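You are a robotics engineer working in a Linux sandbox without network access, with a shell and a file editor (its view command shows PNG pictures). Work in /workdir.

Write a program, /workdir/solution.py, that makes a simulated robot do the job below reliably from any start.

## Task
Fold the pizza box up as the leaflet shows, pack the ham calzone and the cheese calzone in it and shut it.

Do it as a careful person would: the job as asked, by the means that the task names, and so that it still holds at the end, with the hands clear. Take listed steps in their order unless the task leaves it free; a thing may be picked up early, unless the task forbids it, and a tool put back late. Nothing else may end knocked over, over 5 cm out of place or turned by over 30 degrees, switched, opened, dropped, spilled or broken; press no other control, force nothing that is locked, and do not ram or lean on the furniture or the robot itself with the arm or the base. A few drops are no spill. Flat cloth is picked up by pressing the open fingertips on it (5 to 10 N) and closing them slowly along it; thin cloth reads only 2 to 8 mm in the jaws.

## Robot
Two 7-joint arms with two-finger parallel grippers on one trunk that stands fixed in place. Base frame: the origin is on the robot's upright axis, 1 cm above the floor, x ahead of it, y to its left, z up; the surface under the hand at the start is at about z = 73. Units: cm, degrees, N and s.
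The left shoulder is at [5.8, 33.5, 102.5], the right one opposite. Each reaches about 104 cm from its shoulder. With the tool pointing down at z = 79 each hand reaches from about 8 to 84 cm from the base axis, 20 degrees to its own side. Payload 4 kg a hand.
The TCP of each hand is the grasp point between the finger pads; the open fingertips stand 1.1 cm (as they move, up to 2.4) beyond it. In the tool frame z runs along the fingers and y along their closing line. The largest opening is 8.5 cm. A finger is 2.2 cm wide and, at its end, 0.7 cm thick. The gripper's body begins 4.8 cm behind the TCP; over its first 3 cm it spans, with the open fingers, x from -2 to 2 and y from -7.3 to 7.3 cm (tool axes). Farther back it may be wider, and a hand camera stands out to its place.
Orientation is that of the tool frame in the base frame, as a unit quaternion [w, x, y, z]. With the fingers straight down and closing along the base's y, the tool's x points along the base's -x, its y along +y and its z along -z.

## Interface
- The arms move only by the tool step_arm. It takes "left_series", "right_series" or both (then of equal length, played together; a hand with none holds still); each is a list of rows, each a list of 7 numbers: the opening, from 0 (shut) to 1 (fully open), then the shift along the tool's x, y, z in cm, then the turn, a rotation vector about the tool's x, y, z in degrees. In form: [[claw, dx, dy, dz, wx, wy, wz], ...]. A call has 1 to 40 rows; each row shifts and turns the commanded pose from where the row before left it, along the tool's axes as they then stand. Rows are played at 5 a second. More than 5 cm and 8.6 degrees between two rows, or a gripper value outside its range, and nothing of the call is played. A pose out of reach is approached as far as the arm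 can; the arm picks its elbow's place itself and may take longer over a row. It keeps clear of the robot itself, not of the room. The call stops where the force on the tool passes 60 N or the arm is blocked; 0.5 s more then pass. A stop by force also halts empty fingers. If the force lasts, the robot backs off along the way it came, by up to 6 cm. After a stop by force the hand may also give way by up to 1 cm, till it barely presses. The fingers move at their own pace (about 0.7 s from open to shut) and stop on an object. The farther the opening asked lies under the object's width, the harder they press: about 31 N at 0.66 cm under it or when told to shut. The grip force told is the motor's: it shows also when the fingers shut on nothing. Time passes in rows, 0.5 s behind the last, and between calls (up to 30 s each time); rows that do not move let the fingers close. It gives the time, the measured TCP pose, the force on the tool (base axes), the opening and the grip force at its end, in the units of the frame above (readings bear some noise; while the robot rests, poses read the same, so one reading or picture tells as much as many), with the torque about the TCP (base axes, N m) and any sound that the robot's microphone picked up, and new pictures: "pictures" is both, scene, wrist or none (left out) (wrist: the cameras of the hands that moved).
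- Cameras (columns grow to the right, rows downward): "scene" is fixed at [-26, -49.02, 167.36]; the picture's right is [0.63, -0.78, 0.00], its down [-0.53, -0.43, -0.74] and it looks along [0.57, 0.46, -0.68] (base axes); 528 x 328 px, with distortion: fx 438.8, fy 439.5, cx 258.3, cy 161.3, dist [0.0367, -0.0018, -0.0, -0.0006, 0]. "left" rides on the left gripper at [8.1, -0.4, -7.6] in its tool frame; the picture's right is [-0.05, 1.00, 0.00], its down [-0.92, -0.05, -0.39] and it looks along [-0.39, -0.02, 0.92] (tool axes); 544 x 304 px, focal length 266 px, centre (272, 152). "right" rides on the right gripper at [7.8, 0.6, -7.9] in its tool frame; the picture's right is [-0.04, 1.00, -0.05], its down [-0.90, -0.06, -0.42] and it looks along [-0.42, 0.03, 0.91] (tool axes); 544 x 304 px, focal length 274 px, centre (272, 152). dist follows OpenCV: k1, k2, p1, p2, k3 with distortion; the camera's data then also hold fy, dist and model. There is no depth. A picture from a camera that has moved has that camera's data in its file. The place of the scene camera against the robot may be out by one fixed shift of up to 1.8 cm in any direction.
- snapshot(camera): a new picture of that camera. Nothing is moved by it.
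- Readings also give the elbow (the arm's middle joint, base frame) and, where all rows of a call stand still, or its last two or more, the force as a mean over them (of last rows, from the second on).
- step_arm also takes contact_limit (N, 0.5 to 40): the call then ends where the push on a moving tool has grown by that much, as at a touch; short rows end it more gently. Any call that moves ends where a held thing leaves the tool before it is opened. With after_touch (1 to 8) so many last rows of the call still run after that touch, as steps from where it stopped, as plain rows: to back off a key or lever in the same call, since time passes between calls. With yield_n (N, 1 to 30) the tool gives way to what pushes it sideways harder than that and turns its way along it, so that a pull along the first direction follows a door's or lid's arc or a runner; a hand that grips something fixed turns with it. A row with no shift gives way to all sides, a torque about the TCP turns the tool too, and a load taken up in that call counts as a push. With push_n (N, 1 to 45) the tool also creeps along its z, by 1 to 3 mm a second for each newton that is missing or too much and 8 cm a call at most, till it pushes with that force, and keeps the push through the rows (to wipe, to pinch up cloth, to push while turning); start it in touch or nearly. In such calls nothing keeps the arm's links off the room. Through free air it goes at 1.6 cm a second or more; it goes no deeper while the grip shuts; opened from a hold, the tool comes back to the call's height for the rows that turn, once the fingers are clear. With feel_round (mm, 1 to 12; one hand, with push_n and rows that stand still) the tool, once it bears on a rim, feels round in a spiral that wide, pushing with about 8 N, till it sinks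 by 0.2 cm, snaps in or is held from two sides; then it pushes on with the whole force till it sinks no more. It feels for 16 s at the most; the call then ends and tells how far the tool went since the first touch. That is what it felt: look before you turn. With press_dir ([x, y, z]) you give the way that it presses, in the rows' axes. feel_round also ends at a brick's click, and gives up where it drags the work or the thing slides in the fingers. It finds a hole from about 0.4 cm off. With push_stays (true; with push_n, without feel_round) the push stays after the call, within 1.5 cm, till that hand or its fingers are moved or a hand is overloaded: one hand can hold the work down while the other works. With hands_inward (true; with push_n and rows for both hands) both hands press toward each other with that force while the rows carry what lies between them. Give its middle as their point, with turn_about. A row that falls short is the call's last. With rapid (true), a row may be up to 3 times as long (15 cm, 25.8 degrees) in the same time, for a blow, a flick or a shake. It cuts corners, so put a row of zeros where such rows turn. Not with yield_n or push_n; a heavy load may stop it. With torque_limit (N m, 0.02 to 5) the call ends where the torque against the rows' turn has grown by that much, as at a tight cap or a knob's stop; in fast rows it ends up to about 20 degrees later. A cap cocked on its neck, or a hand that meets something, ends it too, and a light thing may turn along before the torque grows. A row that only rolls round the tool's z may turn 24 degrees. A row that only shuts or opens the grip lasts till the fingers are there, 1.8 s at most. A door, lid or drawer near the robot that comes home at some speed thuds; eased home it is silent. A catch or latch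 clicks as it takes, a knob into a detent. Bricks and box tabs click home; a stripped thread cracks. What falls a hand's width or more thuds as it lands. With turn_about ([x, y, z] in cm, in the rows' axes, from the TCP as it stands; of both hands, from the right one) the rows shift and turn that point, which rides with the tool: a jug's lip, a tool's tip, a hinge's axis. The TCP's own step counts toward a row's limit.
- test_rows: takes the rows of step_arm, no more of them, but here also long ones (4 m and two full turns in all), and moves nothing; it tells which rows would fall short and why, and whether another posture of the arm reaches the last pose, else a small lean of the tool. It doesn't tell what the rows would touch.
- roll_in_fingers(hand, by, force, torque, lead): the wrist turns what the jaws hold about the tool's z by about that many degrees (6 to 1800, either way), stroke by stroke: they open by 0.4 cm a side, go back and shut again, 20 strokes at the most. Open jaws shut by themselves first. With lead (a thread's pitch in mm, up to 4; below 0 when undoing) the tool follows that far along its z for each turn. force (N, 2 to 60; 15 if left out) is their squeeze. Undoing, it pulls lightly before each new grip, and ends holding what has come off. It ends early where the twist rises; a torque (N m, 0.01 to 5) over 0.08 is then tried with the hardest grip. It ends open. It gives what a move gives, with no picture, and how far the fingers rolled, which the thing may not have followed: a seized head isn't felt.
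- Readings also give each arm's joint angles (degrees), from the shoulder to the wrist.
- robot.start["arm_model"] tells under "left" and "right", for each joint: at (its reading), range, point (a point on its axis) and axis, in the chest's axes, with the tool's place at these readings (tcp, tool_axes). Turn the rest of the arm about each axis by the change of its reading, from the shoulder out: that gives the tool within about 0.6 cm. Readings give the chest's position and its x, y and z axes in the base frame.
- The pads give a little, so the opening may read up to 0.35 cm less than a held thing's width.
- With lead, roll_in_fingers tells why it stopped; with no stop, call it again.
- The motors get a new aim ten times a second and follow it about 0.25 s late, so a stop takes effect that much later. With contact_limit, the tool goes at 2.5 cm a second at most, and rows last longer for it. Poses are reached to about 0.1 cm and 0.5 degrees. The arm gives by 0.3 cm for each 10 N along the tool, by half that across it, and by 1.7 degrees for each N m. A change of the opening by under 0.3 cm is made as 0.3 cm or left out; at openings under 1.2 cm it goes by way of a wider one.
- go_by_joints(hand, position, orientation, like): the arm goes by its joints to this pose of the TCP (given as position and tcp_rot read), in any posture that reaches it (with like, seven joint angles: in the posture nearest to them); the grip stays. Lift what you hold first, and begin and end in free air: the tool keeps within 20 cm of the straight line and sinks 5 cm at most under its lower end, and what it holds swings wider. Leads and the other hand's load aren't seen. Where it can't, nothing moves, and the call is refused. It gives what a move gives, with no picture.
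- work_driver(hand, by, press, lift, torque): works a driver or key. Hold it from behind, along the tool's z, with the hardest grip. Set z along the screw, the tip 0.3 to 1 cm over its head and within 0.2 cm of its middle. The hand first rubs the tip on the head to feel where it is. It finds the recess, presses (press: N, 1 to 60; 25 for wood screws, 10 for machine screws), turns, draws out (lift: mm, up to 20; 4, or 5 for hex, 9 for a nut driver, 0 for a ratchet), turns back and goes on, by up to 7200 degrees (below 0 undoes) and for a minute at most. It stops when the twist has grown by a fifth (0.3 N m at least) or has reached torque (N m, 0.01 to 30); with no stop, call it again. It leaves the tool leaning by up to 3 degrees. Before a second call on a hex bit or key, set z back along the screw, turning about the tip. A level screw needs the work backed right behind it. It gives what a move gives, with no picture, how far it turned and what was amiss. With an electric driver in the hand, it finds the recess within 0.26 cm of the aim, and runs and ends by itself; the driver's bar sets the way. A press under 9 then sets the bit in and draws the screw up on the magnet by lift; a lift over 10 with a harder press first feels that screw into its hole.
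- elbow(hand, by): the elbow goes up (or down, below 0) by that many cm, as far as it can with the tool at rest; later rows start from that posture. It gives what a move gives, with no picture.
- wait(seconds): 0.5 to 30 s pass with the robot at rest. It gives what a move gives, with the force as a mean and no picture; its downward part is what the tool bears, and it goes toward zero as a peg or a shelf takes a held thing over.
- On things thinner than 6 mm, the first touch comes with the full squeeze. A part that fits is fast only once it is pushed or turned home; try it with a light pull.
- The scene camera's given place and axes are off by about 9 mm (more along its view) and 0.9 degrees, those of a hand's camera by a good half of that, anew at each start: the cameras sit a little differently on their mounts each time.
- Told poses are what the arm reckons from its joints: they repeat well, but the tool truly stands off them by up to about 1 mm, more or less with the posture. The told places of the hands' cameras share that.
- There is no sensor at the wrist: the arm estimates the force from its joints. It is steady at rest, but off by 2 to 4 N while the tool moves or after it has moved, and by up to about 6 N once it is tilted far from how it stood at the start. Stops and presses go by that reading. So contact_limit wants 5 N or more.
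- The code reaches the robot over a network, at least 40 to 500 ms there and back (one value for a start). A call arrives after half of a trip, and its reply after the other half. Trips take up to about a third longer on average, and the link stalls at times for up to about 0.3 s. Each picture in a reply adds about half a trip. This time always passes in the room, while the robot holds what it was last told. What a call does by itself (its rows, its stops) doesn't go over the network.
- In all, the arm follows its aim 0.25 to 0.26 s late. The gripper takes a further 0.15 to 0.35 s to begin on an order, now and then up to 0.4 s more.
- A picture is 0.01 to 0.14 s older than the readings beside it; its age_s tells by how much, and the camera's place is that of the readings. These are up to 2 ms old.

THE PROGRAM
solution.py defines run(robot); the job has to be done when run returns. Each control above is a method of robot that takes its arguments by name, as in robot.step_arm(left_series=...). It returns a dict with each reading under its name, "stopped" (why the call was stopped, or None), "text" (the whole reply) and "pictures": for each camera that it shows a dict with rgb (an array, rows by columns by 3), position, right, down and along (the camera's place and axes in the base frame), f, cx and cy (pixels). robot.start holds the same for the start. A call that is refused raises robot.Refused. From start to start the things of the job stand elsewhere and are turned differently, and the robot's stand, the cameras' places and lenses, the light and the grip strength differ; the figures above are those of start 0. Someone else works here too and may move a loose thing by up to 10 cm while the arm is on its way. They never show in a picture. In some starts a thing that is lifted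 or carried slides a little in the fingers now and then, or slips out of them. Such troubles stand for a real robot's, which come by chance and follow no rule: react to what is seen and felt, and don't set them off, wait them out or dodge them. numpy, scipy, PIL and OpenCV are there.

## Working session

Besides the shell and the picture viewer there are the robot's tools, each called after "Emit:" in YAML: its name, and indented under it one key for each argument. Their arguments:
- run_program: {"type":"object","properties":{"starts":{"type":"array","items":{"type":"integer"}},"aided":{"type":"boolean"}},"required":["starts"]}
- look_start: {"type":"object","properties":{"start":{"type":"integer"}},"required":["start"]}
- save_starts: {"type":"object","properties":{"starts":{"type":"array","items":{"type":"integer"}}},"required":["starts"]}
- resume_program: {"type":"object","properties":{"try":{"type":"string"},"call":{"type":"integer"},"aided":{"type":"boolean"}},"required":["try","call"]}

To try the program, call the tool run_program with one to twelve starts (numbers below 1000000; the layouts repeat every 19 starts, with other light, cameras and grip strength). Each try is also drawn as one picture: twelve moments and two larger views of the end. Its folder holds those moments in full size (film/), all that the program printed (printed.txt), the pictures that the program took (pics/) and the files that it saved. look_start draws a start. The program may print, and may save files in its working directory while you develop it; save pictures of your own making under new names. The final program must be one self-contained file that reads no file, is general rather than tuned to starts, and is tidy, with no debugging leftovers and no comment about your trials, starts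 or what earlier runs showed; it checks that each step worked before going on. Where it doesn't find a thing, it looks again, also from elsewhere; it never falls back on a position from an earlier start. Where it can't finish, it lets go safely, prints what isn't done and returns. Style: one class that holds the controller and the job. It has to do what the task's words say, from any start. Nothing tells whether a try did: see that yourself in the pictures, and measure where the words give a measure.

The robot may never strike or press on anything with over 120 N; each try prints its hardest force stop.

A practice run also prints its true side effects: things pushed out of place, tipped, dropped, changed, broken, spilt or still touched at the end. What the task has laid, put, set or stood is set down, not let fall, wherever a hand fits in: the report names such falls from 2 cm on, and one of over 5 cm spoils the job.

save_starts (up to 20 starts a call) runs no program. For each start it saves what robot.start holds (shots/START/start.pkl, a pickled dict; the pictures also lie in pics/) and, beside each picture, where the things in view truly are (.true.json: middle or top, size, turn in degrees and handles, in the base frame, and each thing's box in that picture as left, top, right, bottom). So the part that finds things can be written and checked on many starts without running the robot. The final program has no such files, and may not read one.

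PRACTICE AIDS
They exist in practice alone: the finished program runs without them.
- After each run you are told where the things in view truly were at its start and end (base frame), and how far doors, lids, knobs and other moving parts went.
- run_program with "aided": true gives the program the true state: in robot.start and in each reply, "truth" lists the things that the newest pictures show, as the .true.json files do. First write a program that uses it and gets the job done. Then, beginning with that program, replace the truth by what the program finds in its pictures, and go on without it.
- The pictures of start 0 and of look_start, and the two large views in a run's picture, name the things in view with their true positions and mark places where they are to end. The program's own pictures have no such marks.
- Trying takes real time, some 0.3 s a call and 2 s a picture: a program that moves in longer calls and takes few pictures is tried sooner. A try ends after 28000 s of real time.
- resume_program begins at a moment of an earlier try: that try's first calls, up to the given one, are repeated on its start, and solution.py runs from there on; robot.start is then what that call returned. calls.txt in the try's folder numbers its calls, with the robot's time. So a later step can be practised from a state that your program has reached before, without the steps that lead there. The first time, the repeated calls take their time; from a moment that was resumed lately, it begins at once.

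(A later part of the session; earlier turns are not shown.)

Emit:
run_program:
  starts: [27,31,34,35,36,37,38,41,42,44,51,52]
  aided: true

```text
start 27: the program ran to its end; ended at 524 s after 212 calls; force stops 0; side effects: pizza box is still touched; pizza box inner is still touched; picture: runs/070_start27/film.png
truly, at the start (base frame, cm): pizza box middle [40.5, 12.3, 74.8], turned -89.0 degrees; ham calzone middle [53.9, -9.2, 77.0], turned 110.0 degrees; pizza box inside top [40.7, 12.3, 75.0], turned -89.0 degrees; cheese calzone middle [43.9, -10.2, 77.0], turned -165.0 degrees; pizza box left back ear middle [50.2, 22.2, 74.8], turned to 0.0 degrees (shut 90.0, open 0.0); pizza box back wall middle [50.4, 12.4, 74.8], turned to -0.0 degrees (shut 90.0, open 0.0); pizza box left lid wing middle [59.8, 21.4, 74.8], turned to 0.0 degrees (shut 90.0, open 0.0); pizza box lid middle [59.7, 12.6, 74.8], turned to -0.0 degrees (shut 90.0, open 0.0); pizza box left side middle [40.4, 22.1, 74.8], turned to 0.0 degrees (shut 90.0, open 0.0); pizza box right back ear middle [50.4, 2.7, 74.8], turned to 0.0 degrees (shut 90.0, open 0.0); baking board middle [49.1, -10.7, 75.2], turned -89.0 degrees; pizza box right lid wing middle [60.1, 3.7, 74.8], turned to 0.0 degrees (shut 90.0, open 0.0); pizza box lid flap middle [68.5, 12.7, 74.8], turned to 0.0 degrees (shut 90.0, open 0.0); pizza box right side middle [40.7, 2.5, 74.8], turned to 0.0 degrees (shut 90.0, open 0.0); pizza box left front ear middle [30.4, 22.0, 74.8], turned to -0.0 degrees (shut 90.0, open 0.0); pizza box front wall middle [30.7, 12.2, 74.8], turned to -0.0 degrees (shut 90.0, open 0.0)
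truly, at the end (base frame, cm): pizza box middle [45.3, 17.9, 74.8], turned -40.0 degrees; ham calzone middle [53.9, -9.2, 77.0], turned 110.0 degrees; pizza box inside top [45.5, 18.1, 75.0], turned -40.0 degrees; cheese calzone middle [43.9, -10.2, 77.0], turned -165.0 degrees; pizza box inner wall middle [41.1, 12.9, 77.6], turned to 118.2 degrees (shut 90.0, open 0.0); pizza box front wall middle [40.4, 12.1, 77.0], turned to 89.3 degrees (shut 90.0, open 0.0); pizza box wall top middle [40.5, 12.2, 79.4], turned to 43.8 degrees (shut 90.0, open 0.0); pizza box right front ear middle [44.4, 9.1, 77.0], turned to 89.5 degrees (shut 90.0, open 0.0); pizza box left back ear middle [46.2, 27.0, 77.0], turned to 86.7 degrees (shut 90.0, open 0.0); pizza box right back ear middle [54.2, 20.3, 77.0], turned to 85.6 degrees (shut 90.0, open 0.0); pizza box back wall middle [51.7, 25.4, 74.8], turned to 0.0 degrees (shut 90.0, open 0.0); pizza box left side middle [39.5, 22.9, 77.0], turned to 89.1 degrees (shut 90.0, open 0.0); pizza box right side middle [51.2, 13.0, 77.0], turned to 89.0 degrees (shut 90.0, open 0.0); pizza box lid middle [57.7, 32.5, 74.8], turned to -0.0 degrees (shut 90.0, open 0.0); pizza box right lid wing middle [64.6, 27.0, 74.8], turned to 0.1 degrees (shut 90.0, open 0.0); baking board middle [49.1, -10.7, 75.2], turned -89.0 degrees
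truly, parts that move: pizza box left back ear turns from 90 (shut) to 0 (open) degrees: 0 at the start, -78.9 to 158.8 on the way, 86.7 at the end; pizza box back wall turns from 90 (shut) to 0 (open) degrees: -0 at the start, -0 to 1.6 on the way, 0 at the end; pizza box left lid wing turns from 90 (shut) to 0 (open) degrees: 0 at the start, 0 to 0 on the way, 0 at the end; pizza box lid turns from 90 (shut) to 0 (open) degrees: -0 at the start, -0 to -0 on the way, -0 at the end; pizza box left side turns from 90 (shut) to 0 (open) degrees: 0 at the start, 0 to 161.7 on the way, 89.1 at the end; pizza box right back ear turns from 90 (shut) to 0 (open) degrees: 0 at the start, -75.9 to 157 on the way, 85.6 at the end; pizza box right lid wing turns from 90 (shut) to 0 (open) degrees: 0 at the start, 0 to 0.1 on the way, 0.1 at the end; pizza box lid flap turns from 90 (shut) to 0 (open) degrees: 0 at the start, 0 to 0 on the way, -0 at the end

start 31: the program ran to its end; ended at 633 s after 257 calls; force stops 0; side effects: pizza box is still touched; pizza box inner is still touched; pizza box right front ear is still touched; picture: runs/070_start31/film.png
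truly, at the start (base frame, cm): pizza box middle [54.7, 13.1, 75.1], turned -98.0 degrees; ham calzone middle [65.6, -7.0, 77.2], turned 45.0 degrees; pizza box inside top [54.9, 13.1, 75.2], turned -98.0 degrees; cheese calzone middle [74.1, -13.3, 77.2], turned -152.0 degrees; pizza box left front ear middle [46.1, 24.2, 75.1], turned to -0.0 degrees (shut 90.0, open 0.0); pizza box left side middle [56.1, 22.8, 75.1], turned to 0.0 degrees (shut 90.0, open 0.0); pizza box front wall middle [45.0, 14.5, 75.1], turned to -0.0 degrees (shut 90.0, open 0.0); pizza box wall top middle [42.5, 14.8, 75.1], turned to -0.0 degrees (shut 90.0, open 0.0); pizza box inner wall middle [40.1, 15.1, 75.1], turned to -0.0 degrees (shut 90.0, open 0.0); pizza box left back ear middle [65.7, 21.5, 75.1], turned to 0.0 degrees (shut 90.0, open 0.0); baking board middle [71.0, -10.7, 75.4], turned -113.0 degrees; pizza box right side middle [53.4, 3.4, 75.1], turned to 0.0 degrees (shut 90.0, open 0.0); pizza box right front ear middle [43.5, 4.8, 75.1], turned to -0.0 degrees (shut 90.0, open 0.0); pizza box back wall middle [64.5, 11.8, 75.1], turned to -0.0 degrees (shut 90.0, open 0.0); pizza box right back ear middle [63.1, 2.1, 75.1], turned to 0.0 degrees (shut 90.0, open 0.0); pizza box left lid wing middle [75.2, 19.2, 75.1], turned to 0.0 degrees (shut 90.0, open 0.0)
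truly, at the end (base frame, cm): pizza box middle [54.9, 16.0, 75.1], turned -9.0 degrees; ham calzone middle [65.6, -7.0, 77.2], turned 45.0 degrees; pizza box inside top [55.0, 16.1, 75.2], turned -9.0 degrees; cheese calzone middle [74.1, -13.3, 77.2], turned -152.0 degrees; pizza box right front ear middle [58.7, 7.9, 77.3], turned to 87.8 degrees (shut 90.0, open 0.0); pizza box front wall middle [53.4, 6.3, 75.1], turned to -0.0 degrees (shut 90.0, open 0.0); pizza box inner wall middle [53.2, 5.6, 75.7], turned to 154.6 degrees (shut 90.0, open 0.0); pizza box wall top middle [53.0, 3.8, 75.2], turned to 13.7 degrees (shut 90.0, open 0.0); pizza box right back ear middle [61.3, 22.6, 77.2], turned to 85.5 degrees (shut 90.0, open 0.0); pizza box back wall middle [56.5, 25.7, 75.1], turned to 0.0 degrees (shut 90.0, open 0.0); pizza box left back ear middle [50.8, 24.3, 77.4], turned to 83.4 degrees (shut 90.0, open 0.0); pizza box left front ear middle [48.6, 9.2, 77.5], turned to 82.5 degrees (shut 90.0, open 0.0); pizza box right side middle [62.5, 14.7, 77.2], turned to 89.1 degrees (shut 90.0, open 0.0); pizza box left side middle [47.2, 17.2, 77.2], turned to 84.5 degrees (shut 90.0, open 0.0); pizza box lid middle [58.0, 34.9, 75.1], turned to -0.0 degrees (shut 90.0, open 0.0); pizza box left lid wing middle [49.3, 36.5, 75.1], turned to 0.0 degrees (shut 90.0, open 0.0)
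truly, parts that move: pizza box left front ear turns from 90 (shut) to 0 (open) degrees: -0 at the start, -78.9 to 151.6 on the way, 82.5 at the end; pizza box left side turns from 90 (shut) to 0 (open) degrees: 0 at the start, 0 to 161.1 on the way, 84.5 at the end; pizza box front wall turns from 90 (shut) to 0 (open) degrees: -0 at the start, -2.7 to 14.9 on the way, -0 at the end; pizza box wall top turns from 90 (shut) to 0 (open) degrees: -0 at the start, -1.3 to 16.1 on the way, 13.7 at the end; pizza box inner wall turns from 90 (shut) to 0 (open) degrees: -0 at the start, -0 to 154.8 on the way, 154.6 at the end; pizza box left back ear turns from 90 (shut) to 0 (open) degrees: 0 at the start, -78.9 to 153.3 on the way, 83.4 at the end; pizza box right side turns from 90 (shut) to 0 (open) degrees: 0 at the start, 0 to 160.8 on the way, 89.1 at the end; pizza box right front ear turns from 90 (shut) to 0 (open) degrees: -0 at the start, -78.7 to 155.1 on the way, 87.8 at the end

start 34: the program ran to its end; ended at 529 s after 225 calls; force stops 0; side effects: the hand isn't clear of pizza box; picture: runs/070_start34/film.png
truly, at the start (base frame, cm): pizza box middle [61.4, 24.6, 73.4], turned -48.0 degrees; ham calzone middle [75.0, 2.5, 75.5], turned 154.0 degrees; pizza box inside top [61.5, 24.7, 73.5], turned -48.0 degrees; cheese calzone middle [82.5, 7.9, 75.5], turned -48.0 degrees; pizza box left side middle [54.9, 32.0, 73.4], turned to 0.0 degrees (shut 90.0, open 0.0); pizza box left back ear middle [62.2, 38.4, 73.4], turned to 0.0 degrees (shut 90.0, open 0.0); pizza box left front ear middle [47.4, 25.3, 73.4], turned to -0.0 degrees (shut 90.0, open 0.0); pizza box back wall middle [68.7, 31.1, 73.4], turned to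 -0.0 degrees (shut 90.0, open 0.0); pizza box left lid wing middle [70.0, 44.1, 73.4], turned to 0.0 degrees (shut 90.0, open 0.0); pizza box front wall middle [54.0, 18.1, 73.4], turned to -0.0 degrees (shut 90.0, open 0.0); pizza box lid middle [75.7, 37.3, 73.4], turned to 0.0 degrees (shut 90.0, open 0.0); pizza box wall top middle [52.2, 16.4, 73.4], turned to -0.0 degrees (shut 90.0, open 0.0); pizza box inner wall middle [50.3, 14.8, 73.4], turned to -0.0 degrees (shut 90.0, open 0.0); pizza box right side middle [67.9, 17.3, 73.4], turned to 0.0 degrees (shut 90.0, open 0.0); pizza box right back ear middle [75.2, 23.8, 73.4], turned to 0.0 degrees (shut 90.0, open 0.0); pizza box right front ear middle [60.4, 10.6, 73.4], turned to -0.0 degrees (shut 90.0, open 0.0)
truly, at the end (base frame, cm): pizza box middle [60.1, 24.3, 73.4], turned -29.0 degrees; ham calzone middle [75.0, 2.5, 75.5], turned 154.0 degrees; pizza box inside top [60.1, 24.5, 73.5], turned -29.0 degrees; cheese calzone middle [82.5, 7.9, 75.5], turned -48.0 degrees; pizza box inner wall middle [55.6, 16.1, 78.6], turned to 87.2 degrees (shut 90.0, open 0.0); pizza box wall top middle [54.9, 14.9, 76.9], turned to -0.0 degrees (shut 90.0, open 0.0); pizza box left back ear middle [59.0, 33.6, 75.7], turned to 83.6 degrees (shut 90.0, open 0.0); pizza box right back ear middle [68.5, 28.4, 75.7], turned to 83.4 degrees (shut 90.0, open 0.0); pizza box right front ear middle [60.9, 15.2, 75.8], turned to 83.7 degrees (shut 90.0, open 0.0); pizza box front wall middle [55.7, 16.3, 75.0], turned to 49.2 degrees (shut 90.0, open 0.0); pizza box back wall middle [64.8, 32.9, 73.4], turned to -0.0 degrees (shut 90.0, open 0.0); pizza box left side middle [53.2, 28.1, 75.5], turned to 84.9 degrees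 (shut 90.0, open 0.0); pizza box right side middle [66.9, 20.5, 75.5], turned to 84.8 degrees (shut 90.0, open 0.0); pizza box left front ear middle [51.9, 20.1, 75.8], turned to 82.6 degrees (shut 90.0, open 0.0); pizza box lid middle [69.3, 41.1, 73.4], turned to 0.0 degrees (shut 90.0, open 0.0); pizza box left lid wing middle [61.6, 45.6, 73.4], turned to 0.0 degrees (shut 90.0, open 0.0)
truly, parts that move: pizza box left side turns from 90 (shut) to 0 (open) degrees: 0 at the start, 0 to 161.1 on the way, 84.9 at the end; pizza box left back ear turns from 90 (shut) to 0 (open) degrees: 0 at the start, -78.9 to 154.1 on the way, 83.6 at the end; pizza box left front ear turns from 90 (shut) to 0 (open) degrees: -0 at the start, -78.9 to 149.1 on the way, 82.6 at the end; pizza box back wall turns from 90 (shut) to 0 (open) degrees: -0 at the start, -0.1 to -0 on the way, -0 at the end; pizza box left lid wing turns from 90 (shut) to 0 (open) degrees: 0 at the start, 0 to 0 on the way, 0 at the end; pizza box front wall turns from 90 (shut) to 0 (open) degrees: -0 at the start, -0.1 to 88.6 on the way, 49.2 at the end; pizza box lid turns from 90 (shut) to 0 (open) degrees: 0 at the start, 0 to 0.1 on the way, 0 at the end; pizza box wall top turns from 90 (shut) to 0 (open) degrees: -0 at the start, -2.2 to 13.2 on the way, -0 at the end

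start 35: the program ran to its end; ended at 581 s after 218 calls; force stops 0; side effects: pizza box is still touched; pizza box inner is still touched; picture: runs/070_start35/film.png
truly, at the start (base frame, cm): pizza box middle [41.1, 16.0, 73.5], turned -69.0 degrees; ham calzone middle [44.8, -5.9, 75.6], turned 60.0 degrees; pizza box inside top [41.3, 16.1, 73.6], turned -69.0 degrees; cheese calzone middle [35.4, -6.0, 75.6], turned -45.0 degrees; pizza box left lid wing middle [56.0, 31.3, 73.5], turned to 0.0 degrees (shut 90.0, open 0.0); pizza box left back ear middle [46.7, 28.7, 73.5], turned to 0.0 degrees (shut 90.0, open 0.0); pizza box lid middle [58.9, 22.9, 73.5], turned to 0.0 degrees (shut 90.0, open 0.0); pizza box back wall middle [50.3, 19.6, 73.5], turned to -0.0 degrees (shut 90.0, open 0.0); pizza box lid flap middle [67.2, 26.1, 73.5], turned to 0.0 degrees (shut 90.0, open 0.0); pizza box left side middle [37.5, 25.1, 73.5], turned to 0.0 degrees (shut 90.0, open 0.0); pizza box right lid wing middle [62.4, 14.8, 73.5], turned to 0.0 degrees (shut 90.0, open 0.0); baking board middle [41.6, -7.6, 73.8], turned -82.0 degrees; pizza box right back ear middle [53.7, 10.4, 73.5], turned to 0.0 degrees (shut 90.0, open 0.0); pizza box right side middle [44.7, 6.8, 73.5], turned to 0.0 degrees (shut 90.0, open 0.0); casserole middle [86.4, -32.8, 99.3], turned -87.0 degrees; pizza box left front ear middle [28.2, 21.5, 73.5], turned to -0.0 degrees (shut 90.0, open 0.0)
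truly, at the end (base frame, cm): pizza box middle [49.0, 21.4, 73.5], turned -39.0 degrees; ham calzone middle [44.8, -5.9, 75.6], turned 60.0 degrees; pizza box inside top [49.1, 21.5, 73.6], turned -39.0 degrees; cheese calzone middle [35.4, -6.0, 75.6], turned -45.0 degrees; pizza box inner wall middle [44.8, 16.3, 76.3], turned to 119.1 degrees (shut 90.0, open 0.0); pizza box front wall middle [44.1, 15.4, 75.7], turned to 89.4 degrees (shut 90.0, open 0.0); pizza box wall top middle [44.3, 15.6, 78.1], turned to 44.3 degrees (shut 90.0, open 0.0); pizza box left front ear middle [40.6, 18.8, 75.6], turned to 89.6 degrees (shut 90.0, open 0.0); pizza box left back ear middle [49.7, 30.4, 75.6], turned to 88.9 degrees (shut 90.0, open 0.0); pizza box right back ear middle [57.8, 23.9, 75.6], turned to 85.8 degrees (shut 90.0, open 0.0); pizza box back wall middle [55.2, 29.0, 73.5], turned to 0.0 degrees (shut 90.0, open 0.0); pizza box left side middle [43.1, 26.2, 75.7], turned to 90.5 degrees (shut 90.0, open 0.0); pizza box right side middle [54.9, 16.5, 75.7], turned to 90.4 degrees (shut 90.0, open 0.0); pizza box lid middle [61.1, 36.2, 73.5], turned to -0.0 degrees (shut 90.0, open 0.0); pizza box right lid wing middle [68.1, 30.8, 73.5], turned to 0.1 degrees (shut 90.0, open 0.0); baking board middle [41.6, -7.6, 73.8], turned -82.0 degrees
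truly, parts that move: pizza box left lid wing turns from 90 (shut) to 0 (open) degrees: 0 at the start, 0 to 0 on the way, 0 at the end; pizza box left back ear turns from 90 (shut) to 0 (open) degrees: 0 at the start, -78.9 to 161.8 on the way, 88.9 at the end; pizza box lid turns from 90 (shut) to 0 (open) degrees: 0 at the start, 0 to 0 on the way, -0 at the end; pizza box back wall turns from 90 (shut) to 0 (open) degrees: -0 at the start, -0 to 2.5 on the way, 0 at the end; pizza box lid flap turns from 90 (shut) to 0 (open) degrees: 0 at the start, 0 to 0 on the way, 0 at the end; pizza box left side turns from 90 (shut) to 0 (open) degrees: 0 at the start, 0 to 161.6 on the way, 90.5 at the end; pizza box right lid wing turns from 90 (shut) to 0 (open) degrees: 0 at the start, 0 to 0.1 on the way, 0.1 at the end; pizza box right back ear turns from 90 (shut) to 0 (open) degrees: 0 at the start, -75.9 to 156.6 on the way, 85.8 at the end

start 36: the program ran to its end; ended at 606 s after 286 calls; force stops 0; side effects: pizza box is still touched; pizza box front is still touched; pizza box inner is still touched; picture: runs/070_start36/film.png
truly, at the start (base frame, cm): pizza box middle [60.1, 19.5, 74.5], turned -79.0 degrees; ham calzone middle [63.5, -3.5, 76.6], turned 115.0 degrees; pizza box inside top [60.3, 19.6, 74.7], turned -79.0 degrees; cheese calzone middle [74.2, -4.0, 76.6], turned -37.0 degrees; pizza box left front ear middle [48.5, 27.3, 74.5], turned to -0.0 degrees (shut 90.0, open 0.0); baking board middle [68.7, -4.8, 74.9], turned -86.0 degrees; pizza box front wall middle [50.5, 17.7, 74.5], turned to -0.0 degrees (shut 90.0, open 0.0); pizza box wall top middle [48.0, 17.2, 74.5], turned to -0.0 degrees (shut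 90.0, open 0.0); pizza box inner wall middle [45.6, 16.8, 74.5], turned to -0.0 degrees (shut 90.0, open 0.0); pizza box left side middle [58.3, 29.2, 74.5], turned to 0.0 degrees (shut 90.0, open 0.0); pizza box right front ear middle [52.1, 8.0, 74.5], turned to -0.0 degrees (shut 90.0, open 0.0); pizza box right side middle [62.0, 9.9, 74.5], turned to 0.0 degrees (shut 90.0, open 0.0); pizza box left back ear middle [67.9, 31.0, 74.5], turned to 0.0 degrees (shut 90.0, open 0.0); pizza box back wall middle [69.8, 21.4, 74.5], turned to -0.0 degrees (shut 90.0, open 0.0); pizza box right back ear middle [71.6, 11.7, 74.5], turned to 0.0 degrees (shut 90.0, open 0.0); pizza box left lid wing middle [77.6, 31.8, 74.5], turned to 0.0 degrees (shut 90.0, open 0.0)
truly, at the end (base frame, cm): pizza box middle [59.9, 19.9, 74.5], turned -49.0 degrees; ham calzone middle [63.5, -3.5, 76.6], turned 115.0 degrees; pizza box inside top [60.1, 20.0, 74.7], turned -49.0 degrees; cheese calzone middle [74.2, -4.0, 76.6], turned -37.0 degrees; pizza box inner wall middle [54.8, 15.4, 77.2], turned to 123.7 degrees (shut 90.0, open 0.0); pizza box front wall middle [54.2, 14.8, 76.7], turned to 90.5 degrees (shut 90.0, open 0.0); pizza box wall top middle [54.4, 15.0, 79.1], turned to 48.0 degrees (shut 90.0, open 0.0); pizza box left front ear middle [51.2, 18.7, 76.7], turned to 89.9 degrees (shut 90.0, open 0.0); pizza box right back ear middle [69.0, 20.9, 76.7], turned to 85.8 degrees (shut 90.0, open 0.0); pizza box back wall middle [67.3, 26.4, 74.5], turned to 0.0 degrees (shut 90.0, open 0.0); pizza box left back ear middle [62.1, 28.7, 76.7], turned to 87.4 degrees (shut 90.0, open 0.0); pizza box right front ear middle [57.7, 11.3, 76.7], turned to 89.9 degrees (shut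 90.0, open 0.0); pizza box right side middle [65.0, 14.1, 76.7], turned to 90.5 degrees (shut 90.0, open 0.0); pizza box left side middle [54.9, 25.6, 76.7], turned to 90.4 degrees (shut 90.0, open 0.0); pizza box lid middle [74.3, 32.5, 74.5], turned to -0.0 degrees (shut 90.0, open 0.0); pizza box right lid wing middle [80.3, 26.0, 74.5], turned to 0.1 degrees (shut 90.0, open 0.0)
truly, parts that move: pizza box left front ear turns from 90 (shut) to 0 (open) degrees: -0 at the start, -78.9 to 149.9 on the way, 89.9 at the end; pizza box front wall turns from 90 (shut) to 0 (open) degrees: -0 at the start, -0.1 to 90.7 on the way, 90.5 at the end; pizza box wall top turns from 90 (shut) to 0 (open) degrees: -0 at the start, -5 to 58.9 on the way, 48 at the end; pizza box inner wall turns from 90 (shut) to 0 (open) degrees: -0 at the start, -0 to 154.7 on the way, 123.7 at the end; pizza box left side turns from 90 (shut) to 0 (open) degrees: 0 at the start, 0 to 161.1 on the way, 90.4 at the end; pizza box right front ear turns from 90 (shut) to 0 (open) degrees: -0 at the start, -76.8 to 156.9 on the way, 89.9 at the end; pizza box right side turns from 90 (shut) to 0 (open) degrees: 0 at the start, 0 to 160.3 on the way, 90.5 at the end; pizza box left back ear turns from 90 (shut) to 0 (open) degrees: 0 at the start, -78.9 to 158.1 on the way, 87.4 at the end

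start 37: the program ran to its end; ended at 633 s after 268 calls; force stops 0; side effects: pizza box is still touched; pizza box left front ear is still touched; picture: runs/070_start37/film.png
truly, at the start (base frame, cm): pizza box middle [59.9, 13.5, 74.8], turned -103.0 degrees; ham calzone middle [56.7, -7.2, 76.8], turned -83.0 degrees; pizza box inside top [60.1, 13.5, 74.9], turned -103.0 degrees; cheese calzone middle [63.6, -14.4, 76.8], turned 78.0 degrees; baking board middle [61.6, -11.0, 75.1], turned -118.0 degrees; pizza box front wall middle [50.3, 15.7, 74.8], turned to -0.0 degrees (shut 90.0, open 0.0); pizza box wall top middle [47.9, 16.2, 74.8], turned to -0.0 degrees (shut 90.0, open 0.0); pizza box inner wall middle [45.5, 16.8, 74.8], turned to -0.0 degrees (shut 90.0, open 0.0); pizza box left front ear middle [52.3, 25.3, 74.8], turned to -0.0 degrees (shut 90.0, open 0.0); pizza box left side middle [62.1, 23.1, 74.8], turned to 0.0 degrees (shut 90.0, open 0.0); pizza box right front ear middle [48.0, 6.2, 74.8], turned to -0.0 degrees (shut 90.0, open 0.0); pizza box right side middle [57.8, 3.9, 74.8], turned to 0.0 degrees (shut 90.0, open 0.0); pizza box right back ear middle [67.3, 1.8, 74.8], turned to 0.0 degrees (shut 90.0, open 0.0); pizza box back wall middle [69.5, 11.3, 74.8], turned to -0.0 degrees (shut 90.0, open 0.0); pizza box left back ear middle [71.6, 20.9, 74.8], turned to 0.0 degrees (shut 90.0, open 0.0); pizza box right lid wing middle [76.9, 0.6, 74.8], turned to 0.0 degrees (shut 90.0, open 0.0)
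truly, at the end (base frame, cm): pizza box middle [63.1, 18.2, 74.8], turned -53.0 degrees; ham calzone middle [56.7, -7.2, 76.8], turned -83.0 degrees; pizza box inside top [63.2, 18.3, 74.9], turned -53.0 degrees; cheese calzone middle [63.6, -14.4, 76.8], turned 78.0 degrees; pizza box left front ear middle [53.3, 18.3, 77.8], turned to 80.6 degrees (shut 90.0, open 0.0); pizza box front wall middle [55.3, 12.3, 74.8], turned to 1.1 degrees (shut 90.0, open 0.0); pizza box inner wall middle [53.1, 10.6, 77.0], turned to 89.0 degrees (shut 90.0, open 0.0); pizza box wall top middle [53.3, 10.8, 74.9], turned to 1.2 degrees (shut 90.0, open 0.0); pizza box back wall middle [71.0, 24.1, 74.8], turned to 0.0 degrees (shut 90.0, open 0.0); pizza box right back ear middle [72.6, 18.3, 77.3], turned to 83.1 degrees (shut 90.0, open 0.0); pizza box left back ear middle [65.4, 27.7, 77.7], turned to 84.9 degrees (shut 90.0, open 0.0); pizza box right front ear middle [60.3, 9.4, 77.3], turned to 85.2 degrees (shut 90.0, open 0.0); pizza box right side middle [67.9, 11.8, 76.9], turned to 81.3 degrees (shut 90.0, open 0.0); pizza box left side middle [58.0, 24.9, 76.8], turned to 68.8 degrees (shut 90.0, open 0.0); pizza box lid middle [78.4, 29.7, 74.8], turned to -0.0 degrees (shut 90.0, open 0.0); pizza box right lid wing middle [83.9, 22.9, 74.8], turned to 0.1 degrees (shut 90.0, open 0.0)
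truly, parts that move: pizza box front wall turns from 90 (shut) to 0 (open) degrees: -0 at the start, -0.1 to 1.8 on the way, 1.1 at the end; pizza box wall top turns from 90 (shut) to 0 (open) degrees: -0 at the start, -1.3 to 14.1 on the way, 1.2 at the end; pizza box inner wall turns from 90 (shut) to 0 (open) degrees: -0 at the start, -0 to 155.1 on the way, 89 at the end; pizza box left front ear turns from 90 (shut) to 0 (open) degrees: -0 at the start, -78.8 to 152.1 on the way, 80.6 at the end; pizza box left side turns from 90 (shut) to 0 (open) degrees: 0 at the start, 0 to 160.9 on the way, 68.8 at the end; pizza box right front ear turns from 90 (shut) to 0 (open) degrees: -0 at the start, -71 to 157 on the way, 85.2 at the end; pizza box right side turns from 90 (shut) to 0 (open) degrees: 0 at the start, 0 to 158.7 on the way, 81.3 at the end; pizza box right back ear turns from 90 (shut) to 0 (open) degrees: 0 at the start, -71 to 153.9 on the way, 83.1 at the end

start 38: the program ran to its end; ended at 606 s after 279 calls; force stops 1, the hardest at 83 N; side effects: pizza box is still touched; pizza box front is still touched; pizza box inner is still touched; picture: runs/070_start38/film.png
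truly, at the start (base frame, cm): pizza box middle [42.9, 13.3, 73.2], turned -129.0 degrees; ham calzone middle [43.5, -13.1, 75.2], turned 135.0 degrees; pizza box inside top [43.0, 13.2, 73.3], turned -129.0 degrees; cheese calzone middle [32.9, -13.6, 75.2], turned 67.0 degrees; pizza box left side middle [49.1, 20.9, 73.2], turned to 0.0 degrees (shut 90.0, open 0.0); pizza box left back ear middle [56.6, 14.7, 73.2], turned to 0.0 degrees (shut 90.0, open 0.0); pizza box left front ear middle [41.3, 27.3, 73.2], turned to -0.0 degrees (shut 90.0, open 0.0); pizza box back wall middle [50.5, 7.1, 73.2], turned to -0.0 degrees (shut 90.0, open 0.0); pizza box front wall middle [35.2, 19.5, 73.2], turned to -0.0 degrees (shut 90.0, open 0.0); pizza box wall top middle [33.3, 21.1, 73.2], turned to 0.0 degrees (shut 90.0, open 0.0); pizza box left lid wing middle [63.5, 7.9, 73.2], turned to 0.0 degrees (shut 90.0, open 0.0); pizza box inner wall middle [31.4, 22.7, 73.2], turned to 0.0 degrees (shut 90.0, open 0.0); pizza box right side middle [36.7, 5.7, 73.2], turned to 0.0 degrees (shut 90.0, open 0.0); pizza box lid middle [57.7, 1.2, 73.2], turned to 0.0 degrees (shut 90.0, open 0.0); pizza box right back ear middle [44.2, -0.4, 73.2], turned to 0.0 degrees (shut 90.0, open 0.0); casserole middle [74.5, -41.7, 98.5], turned -94.0 degrees
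truly, at the end (base frame, cm): pizza box middle [43.7, 12.9, 73.2], turned -128.0 degrees; ham calzone middle [43.5, -13.1, 75.2], turned 135.0 degrees; pizza box inside top [43.8, 12.8, 73.3], turned -128.0 degrees; cheese calzone middle [32.9, -13.6, 75.2], turned 67.0 degrees; pizza box right front ear middle [34.8, 13.5, 75.4], turned to 89.8 degrees (shut 90.0, open 0.0); pizza box inner wall middle [38.3, 17.1, 75.8], turned to 122.6 degrees (shut 90.0, open 0.0); pizza box wall top middle [37.9, 17.4, 77.7], turned to 49.8 degrees (shut 90.0, open 0.0); pizza box front wall middle [37.6, 17.6, 75.3], turned to 90.4 degrees (shut 90.0, open 0.0); pizza box back wall middle [51.5, 6.9, 73.2], turned to 0.0 degrees (shut 90.0, open 0.0); pizza box right back ear middle [46.4, 4.2, 75.4], turned to 86.7 degrees (shut 90.0, open 0.0); pizza box left back ear middle [53.0, 12.4, 75.4], turned to 82.3 degrees (shut 90.0, open 0.0); pizza box right side middle [39.0, 6.8, 75.3], turned to 88.7 degrees (shut 90.0, open 0.0); pizza box left side middle [48.4, 19.0, 75.3], turned to 88.4 degrees (shut 90.0, open 0.0); pizza box lid middle [58.8, 1.2, 73.2], turned to -0.0 degrees (shut 90.0, open 0.0); pizza box right lid wing middle [53.6, -5.9, 73.2], turned to 0.0 degrees (shut 90.0, open 0.0); pizza box left lid wing middle [64.4, 8.1, 73.2], turned to 0.0 degrees (shut 90.0, open 0.0)
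truly, parts that move: pizza box left side turns from 90 (shut) to 0 (open) degrees: 0 at the start, 0 to 161.4 on the way, 88.4 at the end; pizza box left back ear turns from 90 (shut) to 0 (open) degrees: 0 at the start, -78.9 to 152.8 on the way, 82.3 at the end; pizza box left front ear turns from 90 (shut) to 0 (open) degrees: -0 at the start, -78.9 to 157.9 on the way, 89.8 at the end; pizza box back wall turns from 90 (shut) to 0 (open) degrees: -0 at the start, -0 to 1 on the way, 0 at the end; pizza box front wall turns from 90 (shut) to 0 (open) degrees: -0 at the start, -0.1 to 90.8 on the way, 90.4 at the end; pizza box wall top turns from 90 (shut) to 0 (open) degrees: 0 at the start, -0.7 to 59.2 on the way, 49.8 at the end; pizza box left lid wing turns from 90 (shut) to 0 (open) degrees: 0 at the start, 0 to 0 on the way, 0 at the end; pizza box inner wall turns from 90 (shut) to 0 (open) degrees: 0 at the start, 0 to 154.7 on the way, 122.6 at the end

start 41: the program ran to its end; ended at 566 s after 264 calls; force stops 1, the hardest at 146 N; side effects: pizza box is still touched; pizza box front is still touched; pizza box inner is still touched; picture: runs/070_start41/film.png
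truly, at the start (base frame, cm): pizza box middle [55.8, 29.1, 73.8], turned -25.0 degrees; ham calzone middle [76.3, 6.2, 75.9], turned -60.0 degrees; pizza box inside top [55.8, 29.2, 74.0], turned -25.0 degrees; cheese calzone middle [83.7, 8.6, 75.9], turned -70.0 degrees; pizza box left back ear middle [50.9, 42.0, 73.8], turned to 0.0 degrees (shut 90.0, open 0.0); pizza box left side middle [46.8, 33.2, 73.8], turned to 0.0 degrees (shut 90.0, open 0.0); pizza box back wall middle [59.9, 38.0, 73.8], turned to -0.0 degrees (shut 90.0, open 0.0); pizza box left lid wing middle [55.8, 50.4, 73.8], turned to 0.0 degrees (shut 90.0, open 0.0); pizza box left front ear middle [42.7, 24.0, 73.8], turned to -0.0 degrees (shut 90.0, open 0.0); pizza box lid middle [63.7, 46.5, 73.8], turned to 0.0 degrees (shut 90.0, open 0.0); pizza box front wall middle [51.7, 20.1, 73.8], turned to -0.0 degrees (shut 90.0, open 0.0); pizza box inner wall middle [49.6, 15.6, 73.8], turned to 0.0 degrees (shut 90.0, open 0.0); pizza box right back ear middle [68.7, 33.9, 73.8], turned to 0.0 degrees (shut 90.0, open 0.0); pizza box right side middle [64.7, 25.0, 73.8], turned to 0.0 degrees (shut 90.0, open 0.0); pizza box wall top middle [50.6, 17.9, 73.8], turned to 0.0 degrees (shut 90.0, open 0.0); pizza box right lid wing middle [71.9, 43.0, 73.8], turned to 0.0 degrees (shut 90.0, open 0.0)
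truly, at the end (base frame, cm): pizza box middle [50.3, 23.6, 73.8], turned 6.0 degrees; ham calzone middle [76.3, 6.2, 75.9], turned -60.0 degrees; pizza box inside top [50.3, 23.8, 74.0], turned 6.0 degrees; cheese calzone middle [83.7, 8.6, 75.9], turned -70.0 degrees; pizza box inner wall middle [51.0, 16.8, 76.5], turned to 121.5 degrees (shut 90.0, open 0.0); pizza box front wall middle [51.1, 16.0, 76.0], turned to 90.3 degrees (shut 90.0, open 0.0); pizza box wall top middle [51.1, 16.3, 78.4], turned to 50.5 degrees (shut 90.0, open 0.0); pizza box right front ear middle [56.1, 16.8, 76.1], turned to 89.8 degrees (shut 90.0, open 0.0); pizza box right back ear middle [54.8, 31.6, 76.1], turned to 85.6 degrees (shut 90.0, open 0.0); pizza box back wall middle [49.3, 33.4, 73.8], turned to 0.0 degrees (shut 90.0, open 0.0); pizza box left back ear middle [44.3, 30.5, 76.1], turned to 86.0 degrees (shut 90.0, open 0.0); pizza box left front ear middle [46.1, 15.8, 76.1], turned to 89.8 degrees (shut 90.0, open 0.0); pizza box right side middle [58.0, 24.4, 76.0], turned to 88.1 degrees (shut 90.0, open 0.0); pizza box left side middle [42.6, 22.8, 76.0], turned to 88.1 degrees (shut 90.0, open 0.0); pizza box lid middle [48.3, 42.6, 73.9], turned to -0.0 degrees (shut 90.0, open 0.0); pizza box right lid wing middle [57.1, 43.8, 73.9], turned to 0.0 degrees (shut 90.0, open 0.0)
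truly, parts that move: pizza box left back ear turns from 90 (shut) to 0 (open) degrees: 0 at the start, -71.7 to 155.2 on the way, 86 at the end; pizza box left side turns from 90 (shut) to 0 (open) degrees: 0 at the start, 0 to 158.8 on the way, 88.1 at the end; pizza box back wall turns from 90 (shut) to 0 (open) degrees: -0 at the start, -0 to 1.8 on the way, 0 at the end; pizza box left lid wing turns from 90 (shut) to 0 (open) degrees: 0 at the start, 0 to 0 on the way, 0 at the end; pizza box left front ear turns from 90 (shut) to 0 (open) degrees: -0 at the start, -71.7 to 151.1 on the way, 89.8 at the end; pizza box lid turns from 90 (shut) to 0 (open) degrees: 0 at the start, 0 to 0 on the way, -0 at the end; pizza box front wall turns from 90 (shut) to 0 (open) degrees: -0 at the start, -0.1 to 90.7 on the way, 90.3 at the end; pizza box inner wall turns from 90 (shut) to 0 (open) degrees: 0 at the start, 0 to 154.6 on the way, 121.5 at the end

start 42: the program ran to its end; ended at 740 s after 302 calls; force stops 0; side effects: pizza box is still touched; pizza box front is still touched; pizza box inner is still touched; picture: runs/070_start42/film.png
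truly, at the start (base frame, cm): pizza box middle [68.7, 12.4, 74.7], turned 25.0 degrees; ham calzone middle [62.6, -11.3, 76.9], turned 115.0 degrees; pizza box inside top [68.6, 12.6, 74.9], turned 25.0 degrees; cheese calzone middle [71.0, -16.0, 76.9], turned 75.0 degrees; pizza box left lid wing middle [52.6, 26.3, 74.7], turned to 0.0 degrees (shut 90.0, open 0.0); pizza box left back ear middle [55.7, 17.2, 74.7], turned to 0.0 degrees (shut 90.0, open 0.0); baking board middle [67.6, -14.3, 75.1], turned 79.0 degrees; pizza box lid middle [60.7, 29.8, 74.7], turned to -0.0 degrees (shut 90.0, open 0.0); pizza box back wall middle [64.6, 21.3, 74.7], turned to -0.0 degrees (shut 90.0, open 0.0); pizza box left side middle [59.8, 8.3, 74.7], turned to 0.0 degrees (shut 90.0, open 0.0); pizza box lid flap middle [57.0, 37.8, 74.7], turned to 0.0 degrees (shut 90.0, open 0.0); pizza box left front ear middle [64.0, -0.8, 74.7], turned to -0.0 degrees (shut 90.0, open 0.0); pizza box right lid wing middle [68.6, 33.7, 74.7], turned to 0.0 degrees (shut 90.0, open 0.0); pizza box right back ear middle [73.5, 25.4, 74.7], turned to 0.0 degrees (shut 90.0, open 0.0); pizza box inner wall middle [74.9, -1.0, 74.7], turned to 0.0 degrees (shut 90.0, open 0.0); pizza box wall top middle [73.9, 1.2, 74.7], turned to -0.0 degrees (shut 90.0, open 0.0)
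truly, at the end (base frame, cm): pizza box middle [64.6, 13.8, 74.7], turned -64.0 degrees; ham calzone middle [62.6, -11.3, 76.9], turned 115.0 degrees; pizza box inside top [64.8, 13.8, 74.9], turned -64.0 degrees; cheese calzone middle [71.0, -16.0, 76.9], turned 75.0 degrees; pizza box inner wall middle [58.5, 10.8, 77.4], turned to 122.5 degrees (shut 90.0, open 0.0); pizza box front wall middle [57.8, 10.4, 76.9], turned to 90.4 degrees (shut 90.0, open 0.0); pizza box wall top middle [58.0, 10.6, 79.3], turned to 49.3 degrees (shut 90.0, open 0.0); pizza box left front ear middle [55.9, 15.1, 77.0], turned to 89.8 degrees (shut 90.0, open 0.0); pizza box left back ear middle [69.1, 21.8, 76.9], turned to 86.2 degrees (shut 90.0, open 0.0); pizza box left side middle [61.3, 20.7, 76.9], turned to 88.7 degrees (shut 90.0, open 0.0); pizza box back wall middle [73.5, 18.0, 74.7], turned to 0.0 degrees (shut 90.0, open 0.0); pizza box right front ear middle [60.2, 6.1, 77.0], turned to 89.8 degrees (shut 90.0, open 0.0); pizza box right back ear middle [73.7, 12.3, 77.0], turned to 84.9 degrees (shut 90.0, open 0.0); pizza box right side middle [68.0, 6.8, 76.9], turned to 88.3 degrees (shut 90.0, open 0.0); pizza box lid middle [81.9, 22.1, 74.8], turned to -0.0 degrees (shut 90.0, open 0.0); pizza box right lid wing middle [86.0, 14.2, 74.8], turned to 0.0 degrees (shut 90.0, open 0.0)
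truly, parts that move: pizza box left lid wing turns from 90 (shut) to 0 (open) degrees: 0 at the start, 0 to 0 on the way, 0 at the end; pizza box left back ear turns from 90 (shut) to 0 (open) degrees: 0 at the start, -78.3 to 158.1 on the way, 86.2 at the end; pizza box lid turns from 90 (shut) to 0 (open) degrees: -0 at the start, -0 to -0 on the way, -0 at the end; pizza box back wall turns from 90 (shut) to 0 (open) degrees: -0 at the start, -0 to 1.8 on the way, 0 at the end; pizza box left side turns from 90 (shut) to 0 (open) degrees: 0 at the start, 0 to 160.7 on the way, 88.7 at the end; pizza box lid flap turns from 90 (shut) to 0 (open) degrees: 0 at the start, 0 to 0 on the way, 0 at the end; pizza box left front ear turns from 90 (shut) to 0 (open) degrees: -0 at the start, -78.4 to 151 on the way, 89.8 at the end; pizza box right lid wing turns from 90 (shut) to 0 (open) degrees: 0 at the start, 0 to 0 on the way, 0 at the end

start 44: the program ran to its end; ended at 528 s after 209 calls; force stops 1, the hardest at 62 N; side effects: pizza box is still touched; pizza box inner is still touched; picture: runs/070_start44/film.png
truly, at the start (base frame, cm): pizza box middle [43.0, 18.3, 75.0], turned -45.0 degrees; ham calzone middle [51.7, -8.1, 77.2], turned 126.0 degrees; pizza box inside top [43.1, 18.5, 75.2], turned -45.0 degrees; cheese calzone middle [41.5, -10.2, 77.2], turned 56.0 degrees; pizza box back wall middle [49.9, 25.3, 75.0], turned to -0.0 degrees (shut 90.0, open 0.0); baking board middle [46.7, -8.9, 75.4], turned -88.0 degrees; pizza box left back ear middle [43.0, 32.2, 75.0], turned to 0.0 degrees (shut 90.0, open 0.0); pizza box lid middle [56.5, 31.8, 75.0], turned to 0.0 degrees (shut 90.0, open 0.0); pizza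 box left side middle [36.0, 25.3, 75.0], turned to 0.0 degrees (shut 90.0, open 0.0); pizza box left lid wing middle [50.5, 38.3, 75.0], turned to 0.0 degrees (shut 90.0, open 0.0); pizza box right back ear middle [56.8, 18.3, 75.0], turned to 0.0 degrees (shut 90.0, open 0.0); pizza box right side middle [49.9, 11.4, 75.0], turned to 0.0 degrees (shut 90.0, open 0.0); pizza box right lid wing middle [62.9, 25.8, 75.0], turned to 0.0 degrees (shut 90.0, open 0.0); pizza box front wall middle [36.0, 11.4, 75.0], turned to -0.0 degrees (shut 90.0, open 0.0); pizza box lid flap middle [62.8, 38.1, 75.0], turned to 0.0 degrees (shut 90.0, open 0.0); pizza box right front ear middle [42.8, 4.3, 75.0], turned to -0.0 degrees (shut 90.0, open 0.0)
truly, at the end (base frame, cm): pizza box middle [43.5, 18.6, 75.0], turned -45.0 degrees; ham calzone middle [51.7, -8.1, 77.2], turned 126.0 degrees; pizza box inside top [43.6, 18.8, 75.2], turned -45.0 degrees; cheese calzone middle [41.5, -10.2, 77.2], turned 56.0 degrees; pizza box inner wall middle [38.9, 14.0, 77.8], turned to 118.5 degrees (shut 90.0, open 0.0); pizza box wall top middle [38.3, 13.3, 79.6], turned to 44.1 degrees (shut 90.0, open 0.0); pizza box front wall middle [38.1, 13.2, 77.2], turned to 89.5 degrees (shut 90.0, open 0.0); pizza box left front ear middle [34.8, 16.9, 77.3], turned to 89.5 degrees (shut 90.0, open 0.0); pizza box left back ear middle [45.0, 27.7, 77.3], turned to 86.4 degrees (shut 90.0, open 0.0); pizza box back wall middle [50.4, 25.6, 75.0], turned to 0.0 degrees (shut 90.0, open 0.0); pizza box right back ear middle [52.5, 20.2, 77.3], turned to 88.0 degrees (shut 90.0, open 0.0); pizza box left side middle [38.0, 24.1, 77.2], turned to 88.1 degrees (shut 90.0, open 0.0); pizza box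 right side middle [49.0, 13.2, 77.2], turned to 88.1 degrees (shut 90.0, open 0.0); pizza box lid middle [57.0, 32.2, 75.1], turned to -0.0 degrees (shut 90.0, open 0.0); pizza box left lid wing middle [50.9, 38.6, 75.1], turned to 0.0 degrees (shut 90.0, open 0.0); pizza box right lid wing middle [63.4, 26.2, 75.1], turned to 0.0 degrees (shut 90.0, open 0.0)
truly, parts that move: pizza box back wall turns from 90 (shut) to 0 (open) degrees: -0 at the start, -0 to -0 on the way, 0 at the end; pizza box left back ear turns from 90 (shut) to 0 (open) degrees: 0 at the start, -76.5 to 158.1 on the way, 86.4 at the end; pizza box lid turns from 90 (shut) to 0 (open) degrees: 0 at the start, 0 to 0 on the way, -0 at the end; pizza box left side turns from 90 (shut) to 0 (open) degrees: 0 at the start, 0 to 161.3 on the way, 88.1 at the end; pizza box left lid wing turns from 90 (shut) to 0 (open) degrees: 0 at the start, 0 to 0 on the way, 0 at the end; pizza box right back ear turns from 90 (shut) to 0 (open) degrees: 0 at the start, -76.9 to 160.4 on the way, 88 at the end; pizza box right side turns from 90 (shut) to 0 (open) degrees: 0 at the start, 0 to 160.4 on the way, 88.1 at the end; pizza box right lid wing turns from 90 (shut) to 0 (open) degrees: 0 at the start, 0 to 0 on the way, 0 at the end

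start 51: the program ran to its end; ended at 581 s after 259 calls; force stops 0; side effects: pizza box is still touched; picture: runs/070_start51/film.png
truly, at the start (base frame, cm): pizza box middle [56.8, 14.8, 73.4], turned -101.0 degrees; ham calzone middle [70.0, -11.2, 75.5], turned 156.0 degrees; pizza box inside top [56.9, 14.8, 73.6], turned -101.0 degrees; cheese calzone middle [81.3, -9.4, 75.5], turned -67.0 degrees; pizza box left front ear middle [48.9, 26.4, 73.4], turned to -0.0 degrees (shut 90.0, open 0.0); pizza box wall top middle [44.7, 17.2, 73.4], turned to -0.0 degrees (shut 90.0, open 0.0); pizza box front wall middle [47.1, 16.7, 73.4], turned to -0.0 degrees (shut 90.0, open 0.0); pizza box inner wall middle [42.3, 17.7, 73.4], turned to -0.0 degrees (shut 90.0, open 0.0); pizza box left side middle [58.7, 24.4, 73.4], turned to 0.0 degrees (shut 90.0, open 0.0); pizza box right side middle [54.8, 5.2, 73.4], turned to 0.0 degrees (shut 90.0, open 0.0); pizza box right back ear middle [64.4, 3.3, 73.4], turned to 0.0 degrees (shut 90.0, open 0.0); baking board middle [75.4, -11.7, 73.8], turned 98.0 degrees; pizza box right front ear middle [45.0, 7.2, 73.4], turned to -0.0 degrees (shut 90.0, open 0.0); pizza box left back ear middle [68.3, 22.5, 73.4], turned to 0.0 degrees (shut 90.0, open 0.0); pizza box right lid wing middle [74.0, 2.3, 73.4], turned to 0.0 degrees (shut 90.0, open 0.0); pizza box back wall middle [66.4, 12.9, 73.4], turned to -0.0 degrees (shut 90.0, open 0.0)
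truly, at the end (base frame, cm): pizza box middle [59.9, 14.3, 73.4], turned -104.0 degrees; ham calzone middle [70.0, -11.2, 75.5], turned 156.0 degrees; pizza box inside top [60.1, 14.3, 73.6], turned -104.0 degrees; cheese calzone middle [81.3, -9.4, 75.5], turned -67.0 degrees; pizza box right back ear middle [65.8, 7.1, 76.0], turned to 86.4 degrees (shut 90.0, open 0.0); pizza box back wall middle [69.5, 11.9, 73.4], turned to 0.0 degrees (shut 90.0, open 0.0); pizza box left back ear middle [68.6, 17.8, 75.9], turned to 84.6 degrees (shut 90.0, open 0.0); pizza box right side middle [58.0, 6.5, 75.6], turned to 80.2 degrees (shut 90.0, open 0.0); pizza box left side middle [61.8, 22.0, 75.6], turned to 82.7 degrees (shut 90.0, open 0.0); pizza box right front ear middle [51.2, 11.0, 76.0], turned to 82.6 degrees (shut 90.0, open 0.0); pizza box inner wall middle [45.8, 17.8, 74.4], turned to 26.0 degrees (shut 90.0, open 0.0); pizza box front wall middle [50.4, 16.7, 73.5], turned to -0.0 degrees (shut 90.0, open 0.0); pizza box left front ear middle [54.0, 21.2, 75.9], turned to 87.2 degrees (shut 90.0, open 0.0); pizza box wall top middle [48.0, 17.3, 73.5], turned to 1.2 degrees (shut 90.0, open 0.0); pizza box lid middle [78.5, 9.7, 73.4], turned to -0.0 degrees (shut 90.0, open 0.0); pizza box right lid wing middle [76.6, 1.1, 73.5], turned to 0.0 degrees (shut 90.0, open 0.0)
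truly, parts that move: pizza box left front ear turns from 90 (shut) to 0 (open) degrees: -0 at the start, -78.8 to 152.9 on the way, 87.2 at the end; pizza box wall top turns from 90 (shut) to 0 (open) degrees: -0 at the start, -2.1 to 16 on the way, 1.2 at the end; pizza box front wall turns from 90 (shut) to 0 (open) degrees: -0 at the start, -0.1 to 11.1 on the way, -0 at the end; pizza box inner wall turns from 90 (shut) to 0 (open) degrees: -0 at the start, -0 to 154.6 on the way, 26 at the end; pizza box left side turns from 90 (shut) to 0 (open) degrees: 0 at the start, 0 to 160.9 on the way, 82.7 at the end; pizza box right side turns from 90 (shut) to 0 (open) degrees: 0 at the start, 0 to 160.8 on the way, 80.2 at the end; pizza box right back ear turns from 90 (shut) to 0 (open) degrees: 0 at the start, -78.7 to 156.1 on the way, 86.4 at the end; pizza box right front ear turns from 90 (shut) to 0 (open) degrees: -0 at the start, -78.7 to 152.7 on the way, 82.6 at the end

start 52: the program ran to its end; ended at 432 s after 184 calls; force stops 0; side effects: none; picture: runs/070_start52/film.png
truly, at the start (base frame, cm): pizza box middle [52.1, 37.0, 74.9], turned -87.0 degrees; ham calzone middle [56.0, 7.6, 77.0], turned 169.0 degrees; pizza box inside top [52.3, 37.0, 75.0], turned -87.0 degrees; cheese calzone middle [59.8, 17.0, 77.0], turned 32.0 degrees; pizza box left side middle [51.7, 46.8, 74.9], turned to 0.0 degrees (shut 90.0, open 0.0); pizza box left back ear middle [61.4, 47.2, 74.9], turned to 0.0 degrees (shut 90.0, open 0.0); pizza box left front ear middle [41.7, 46.4, 74.9], turned to -0.0 degrees (shut 90.0, open 0.0); pizza box back wall middle [61.9, 37.4, 74.9], turned to -0.0 degrees (shut 90.0, open 0.0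); pizza box front wall middle [42.3, 36.6, 74.9], turned to -0.0 degrees (shut 90.0, open 0.0); pizza box wall top middle [39.8, 36.5, 74.9], turned to -0.0 degrees (shut 90.0, open 0.0); pizza box left lid wing middle [71.1, 46.7, 74.9], turned to 0.0 degrees (shut 90.0, open 0.0); pizza box inner wall middle [37.4, 36.4, 74.9], turned to -0.0 degrees (shut 90.0, open 0.0); pizza box lid middle [71.2, 37.8, 74.9], turned to -0.0 degrees (shut 90.0, open 0.0); pizza box right side middle [52.6, 27.2, 74.9], turned to 0.0 degrees (shut 90.0, open 0.0); pizza box right back ear middle [62.3, 27.6, 74.9], turned to 0.0 degrees (shut 90.0, open 0.0); pizza box right front ear middle [42.5, 26.8, 74.9], turned to -0.0 degrees (shut 90.0, open 0.0)
truly, at the end (base frame, cm): pizza box middle [46.6, 36.9, 74.9], turned -69.0 degrees; ham calzone middle [56.0, 7.6, 77.0], turned 169.0 degrees; pizza box inside top [46.7, 37.0, 75.0], turned -69.0 degrees; cheese calzone middle [59.8, 17.0, 77.0], turned 32.0 degrees; pizza box front wall middle [37.4, 33.3, 74.9], turned to 0.1 degrees (shut 90.0, open 0.0); pizza box left side middle [43.8, 44.1, 77.0], turned to 89.0 degrees (shut 90.0, open 0.0); pizza box left front ear middle [34.4, 42.3, 77.0], turned to -40.8 degrees (shut 90.0, open 0.0); pizza box wall top middle [35.1, 32.4, 74.9], turned to -0.0 degrees (shut 90.0, open 0.0); pizza box right front ear middle [40.8, 24.1, 74.9], turned to 0.1 degrees (shut 90.0, open 0.0); pizza box inner wall middle [32.8, 31.5, 74.9], turned to -0.0 degrees (shut 90.0, open 0.0); pizza box right side middle [50.2, 27.8, 74.9], turned to -0.0 degrees (shut 90.0, open 0.0); pizza box back wall middle [55.7, 40.5, 74.9], turned to 0.0 degrees (shut 90.0, open 0.0); pizza box left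 back ear middle [51.7, 48.9, 77.0], turned to -40.8 degrees (shut 90.0, open 0.0); pizza box right back ear middle [59.2, 31.4, 74.9], turned to 0.1 degrees (shut 90.0, open 0.0); baking board middle [56.7, 12.9, 75.3], turned 156.0 degrees; pizza box lid middle [64.4, 43.9, 74.9], turned to -0.0 degrees (shut 90.0, open 0.0)
truly, parts that move: pizza box left side turns from 90 (shut) to 0 (open) degrees: 0 at the start, 0 to 161.1 on the way, 89 at the end; pizza box left back ear turns from 90 (shut) to 0 (open) degrees: 0 at the start, -78.9 to 0 on the way, -40.8 at the end; pizza box left front ear turns from 90 (shut) to 0 (open) degrees: -0 at the start, -78.9 to -0 on the way, -40.8 at the end; pizza box back wall turns from 90 (shut) to 0 (open) degrees: -0 at the start, -0.2 to -0 on the way, 0 at the end; pizza box front wall turns from 90 (shut) to 0 (open) degrees: -0 at the start, -0 to 0.1 on the way, 0.1 at the end; pizza box wall top turns from 90 (shut) to 0 (open) degrees: -0 at the start, -0 to -0 on the way, -0 at the end; pizza box left lid wing turns from 90 (shut) to 0 (open) degrees: 0 at the start, 0 to 0 on the way, 0 at the end; pizza box inner wall turns from 90 (shut) to 0 (open) degrees: -0 at the start, -0 to -0 on the way, -0 at the end
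```

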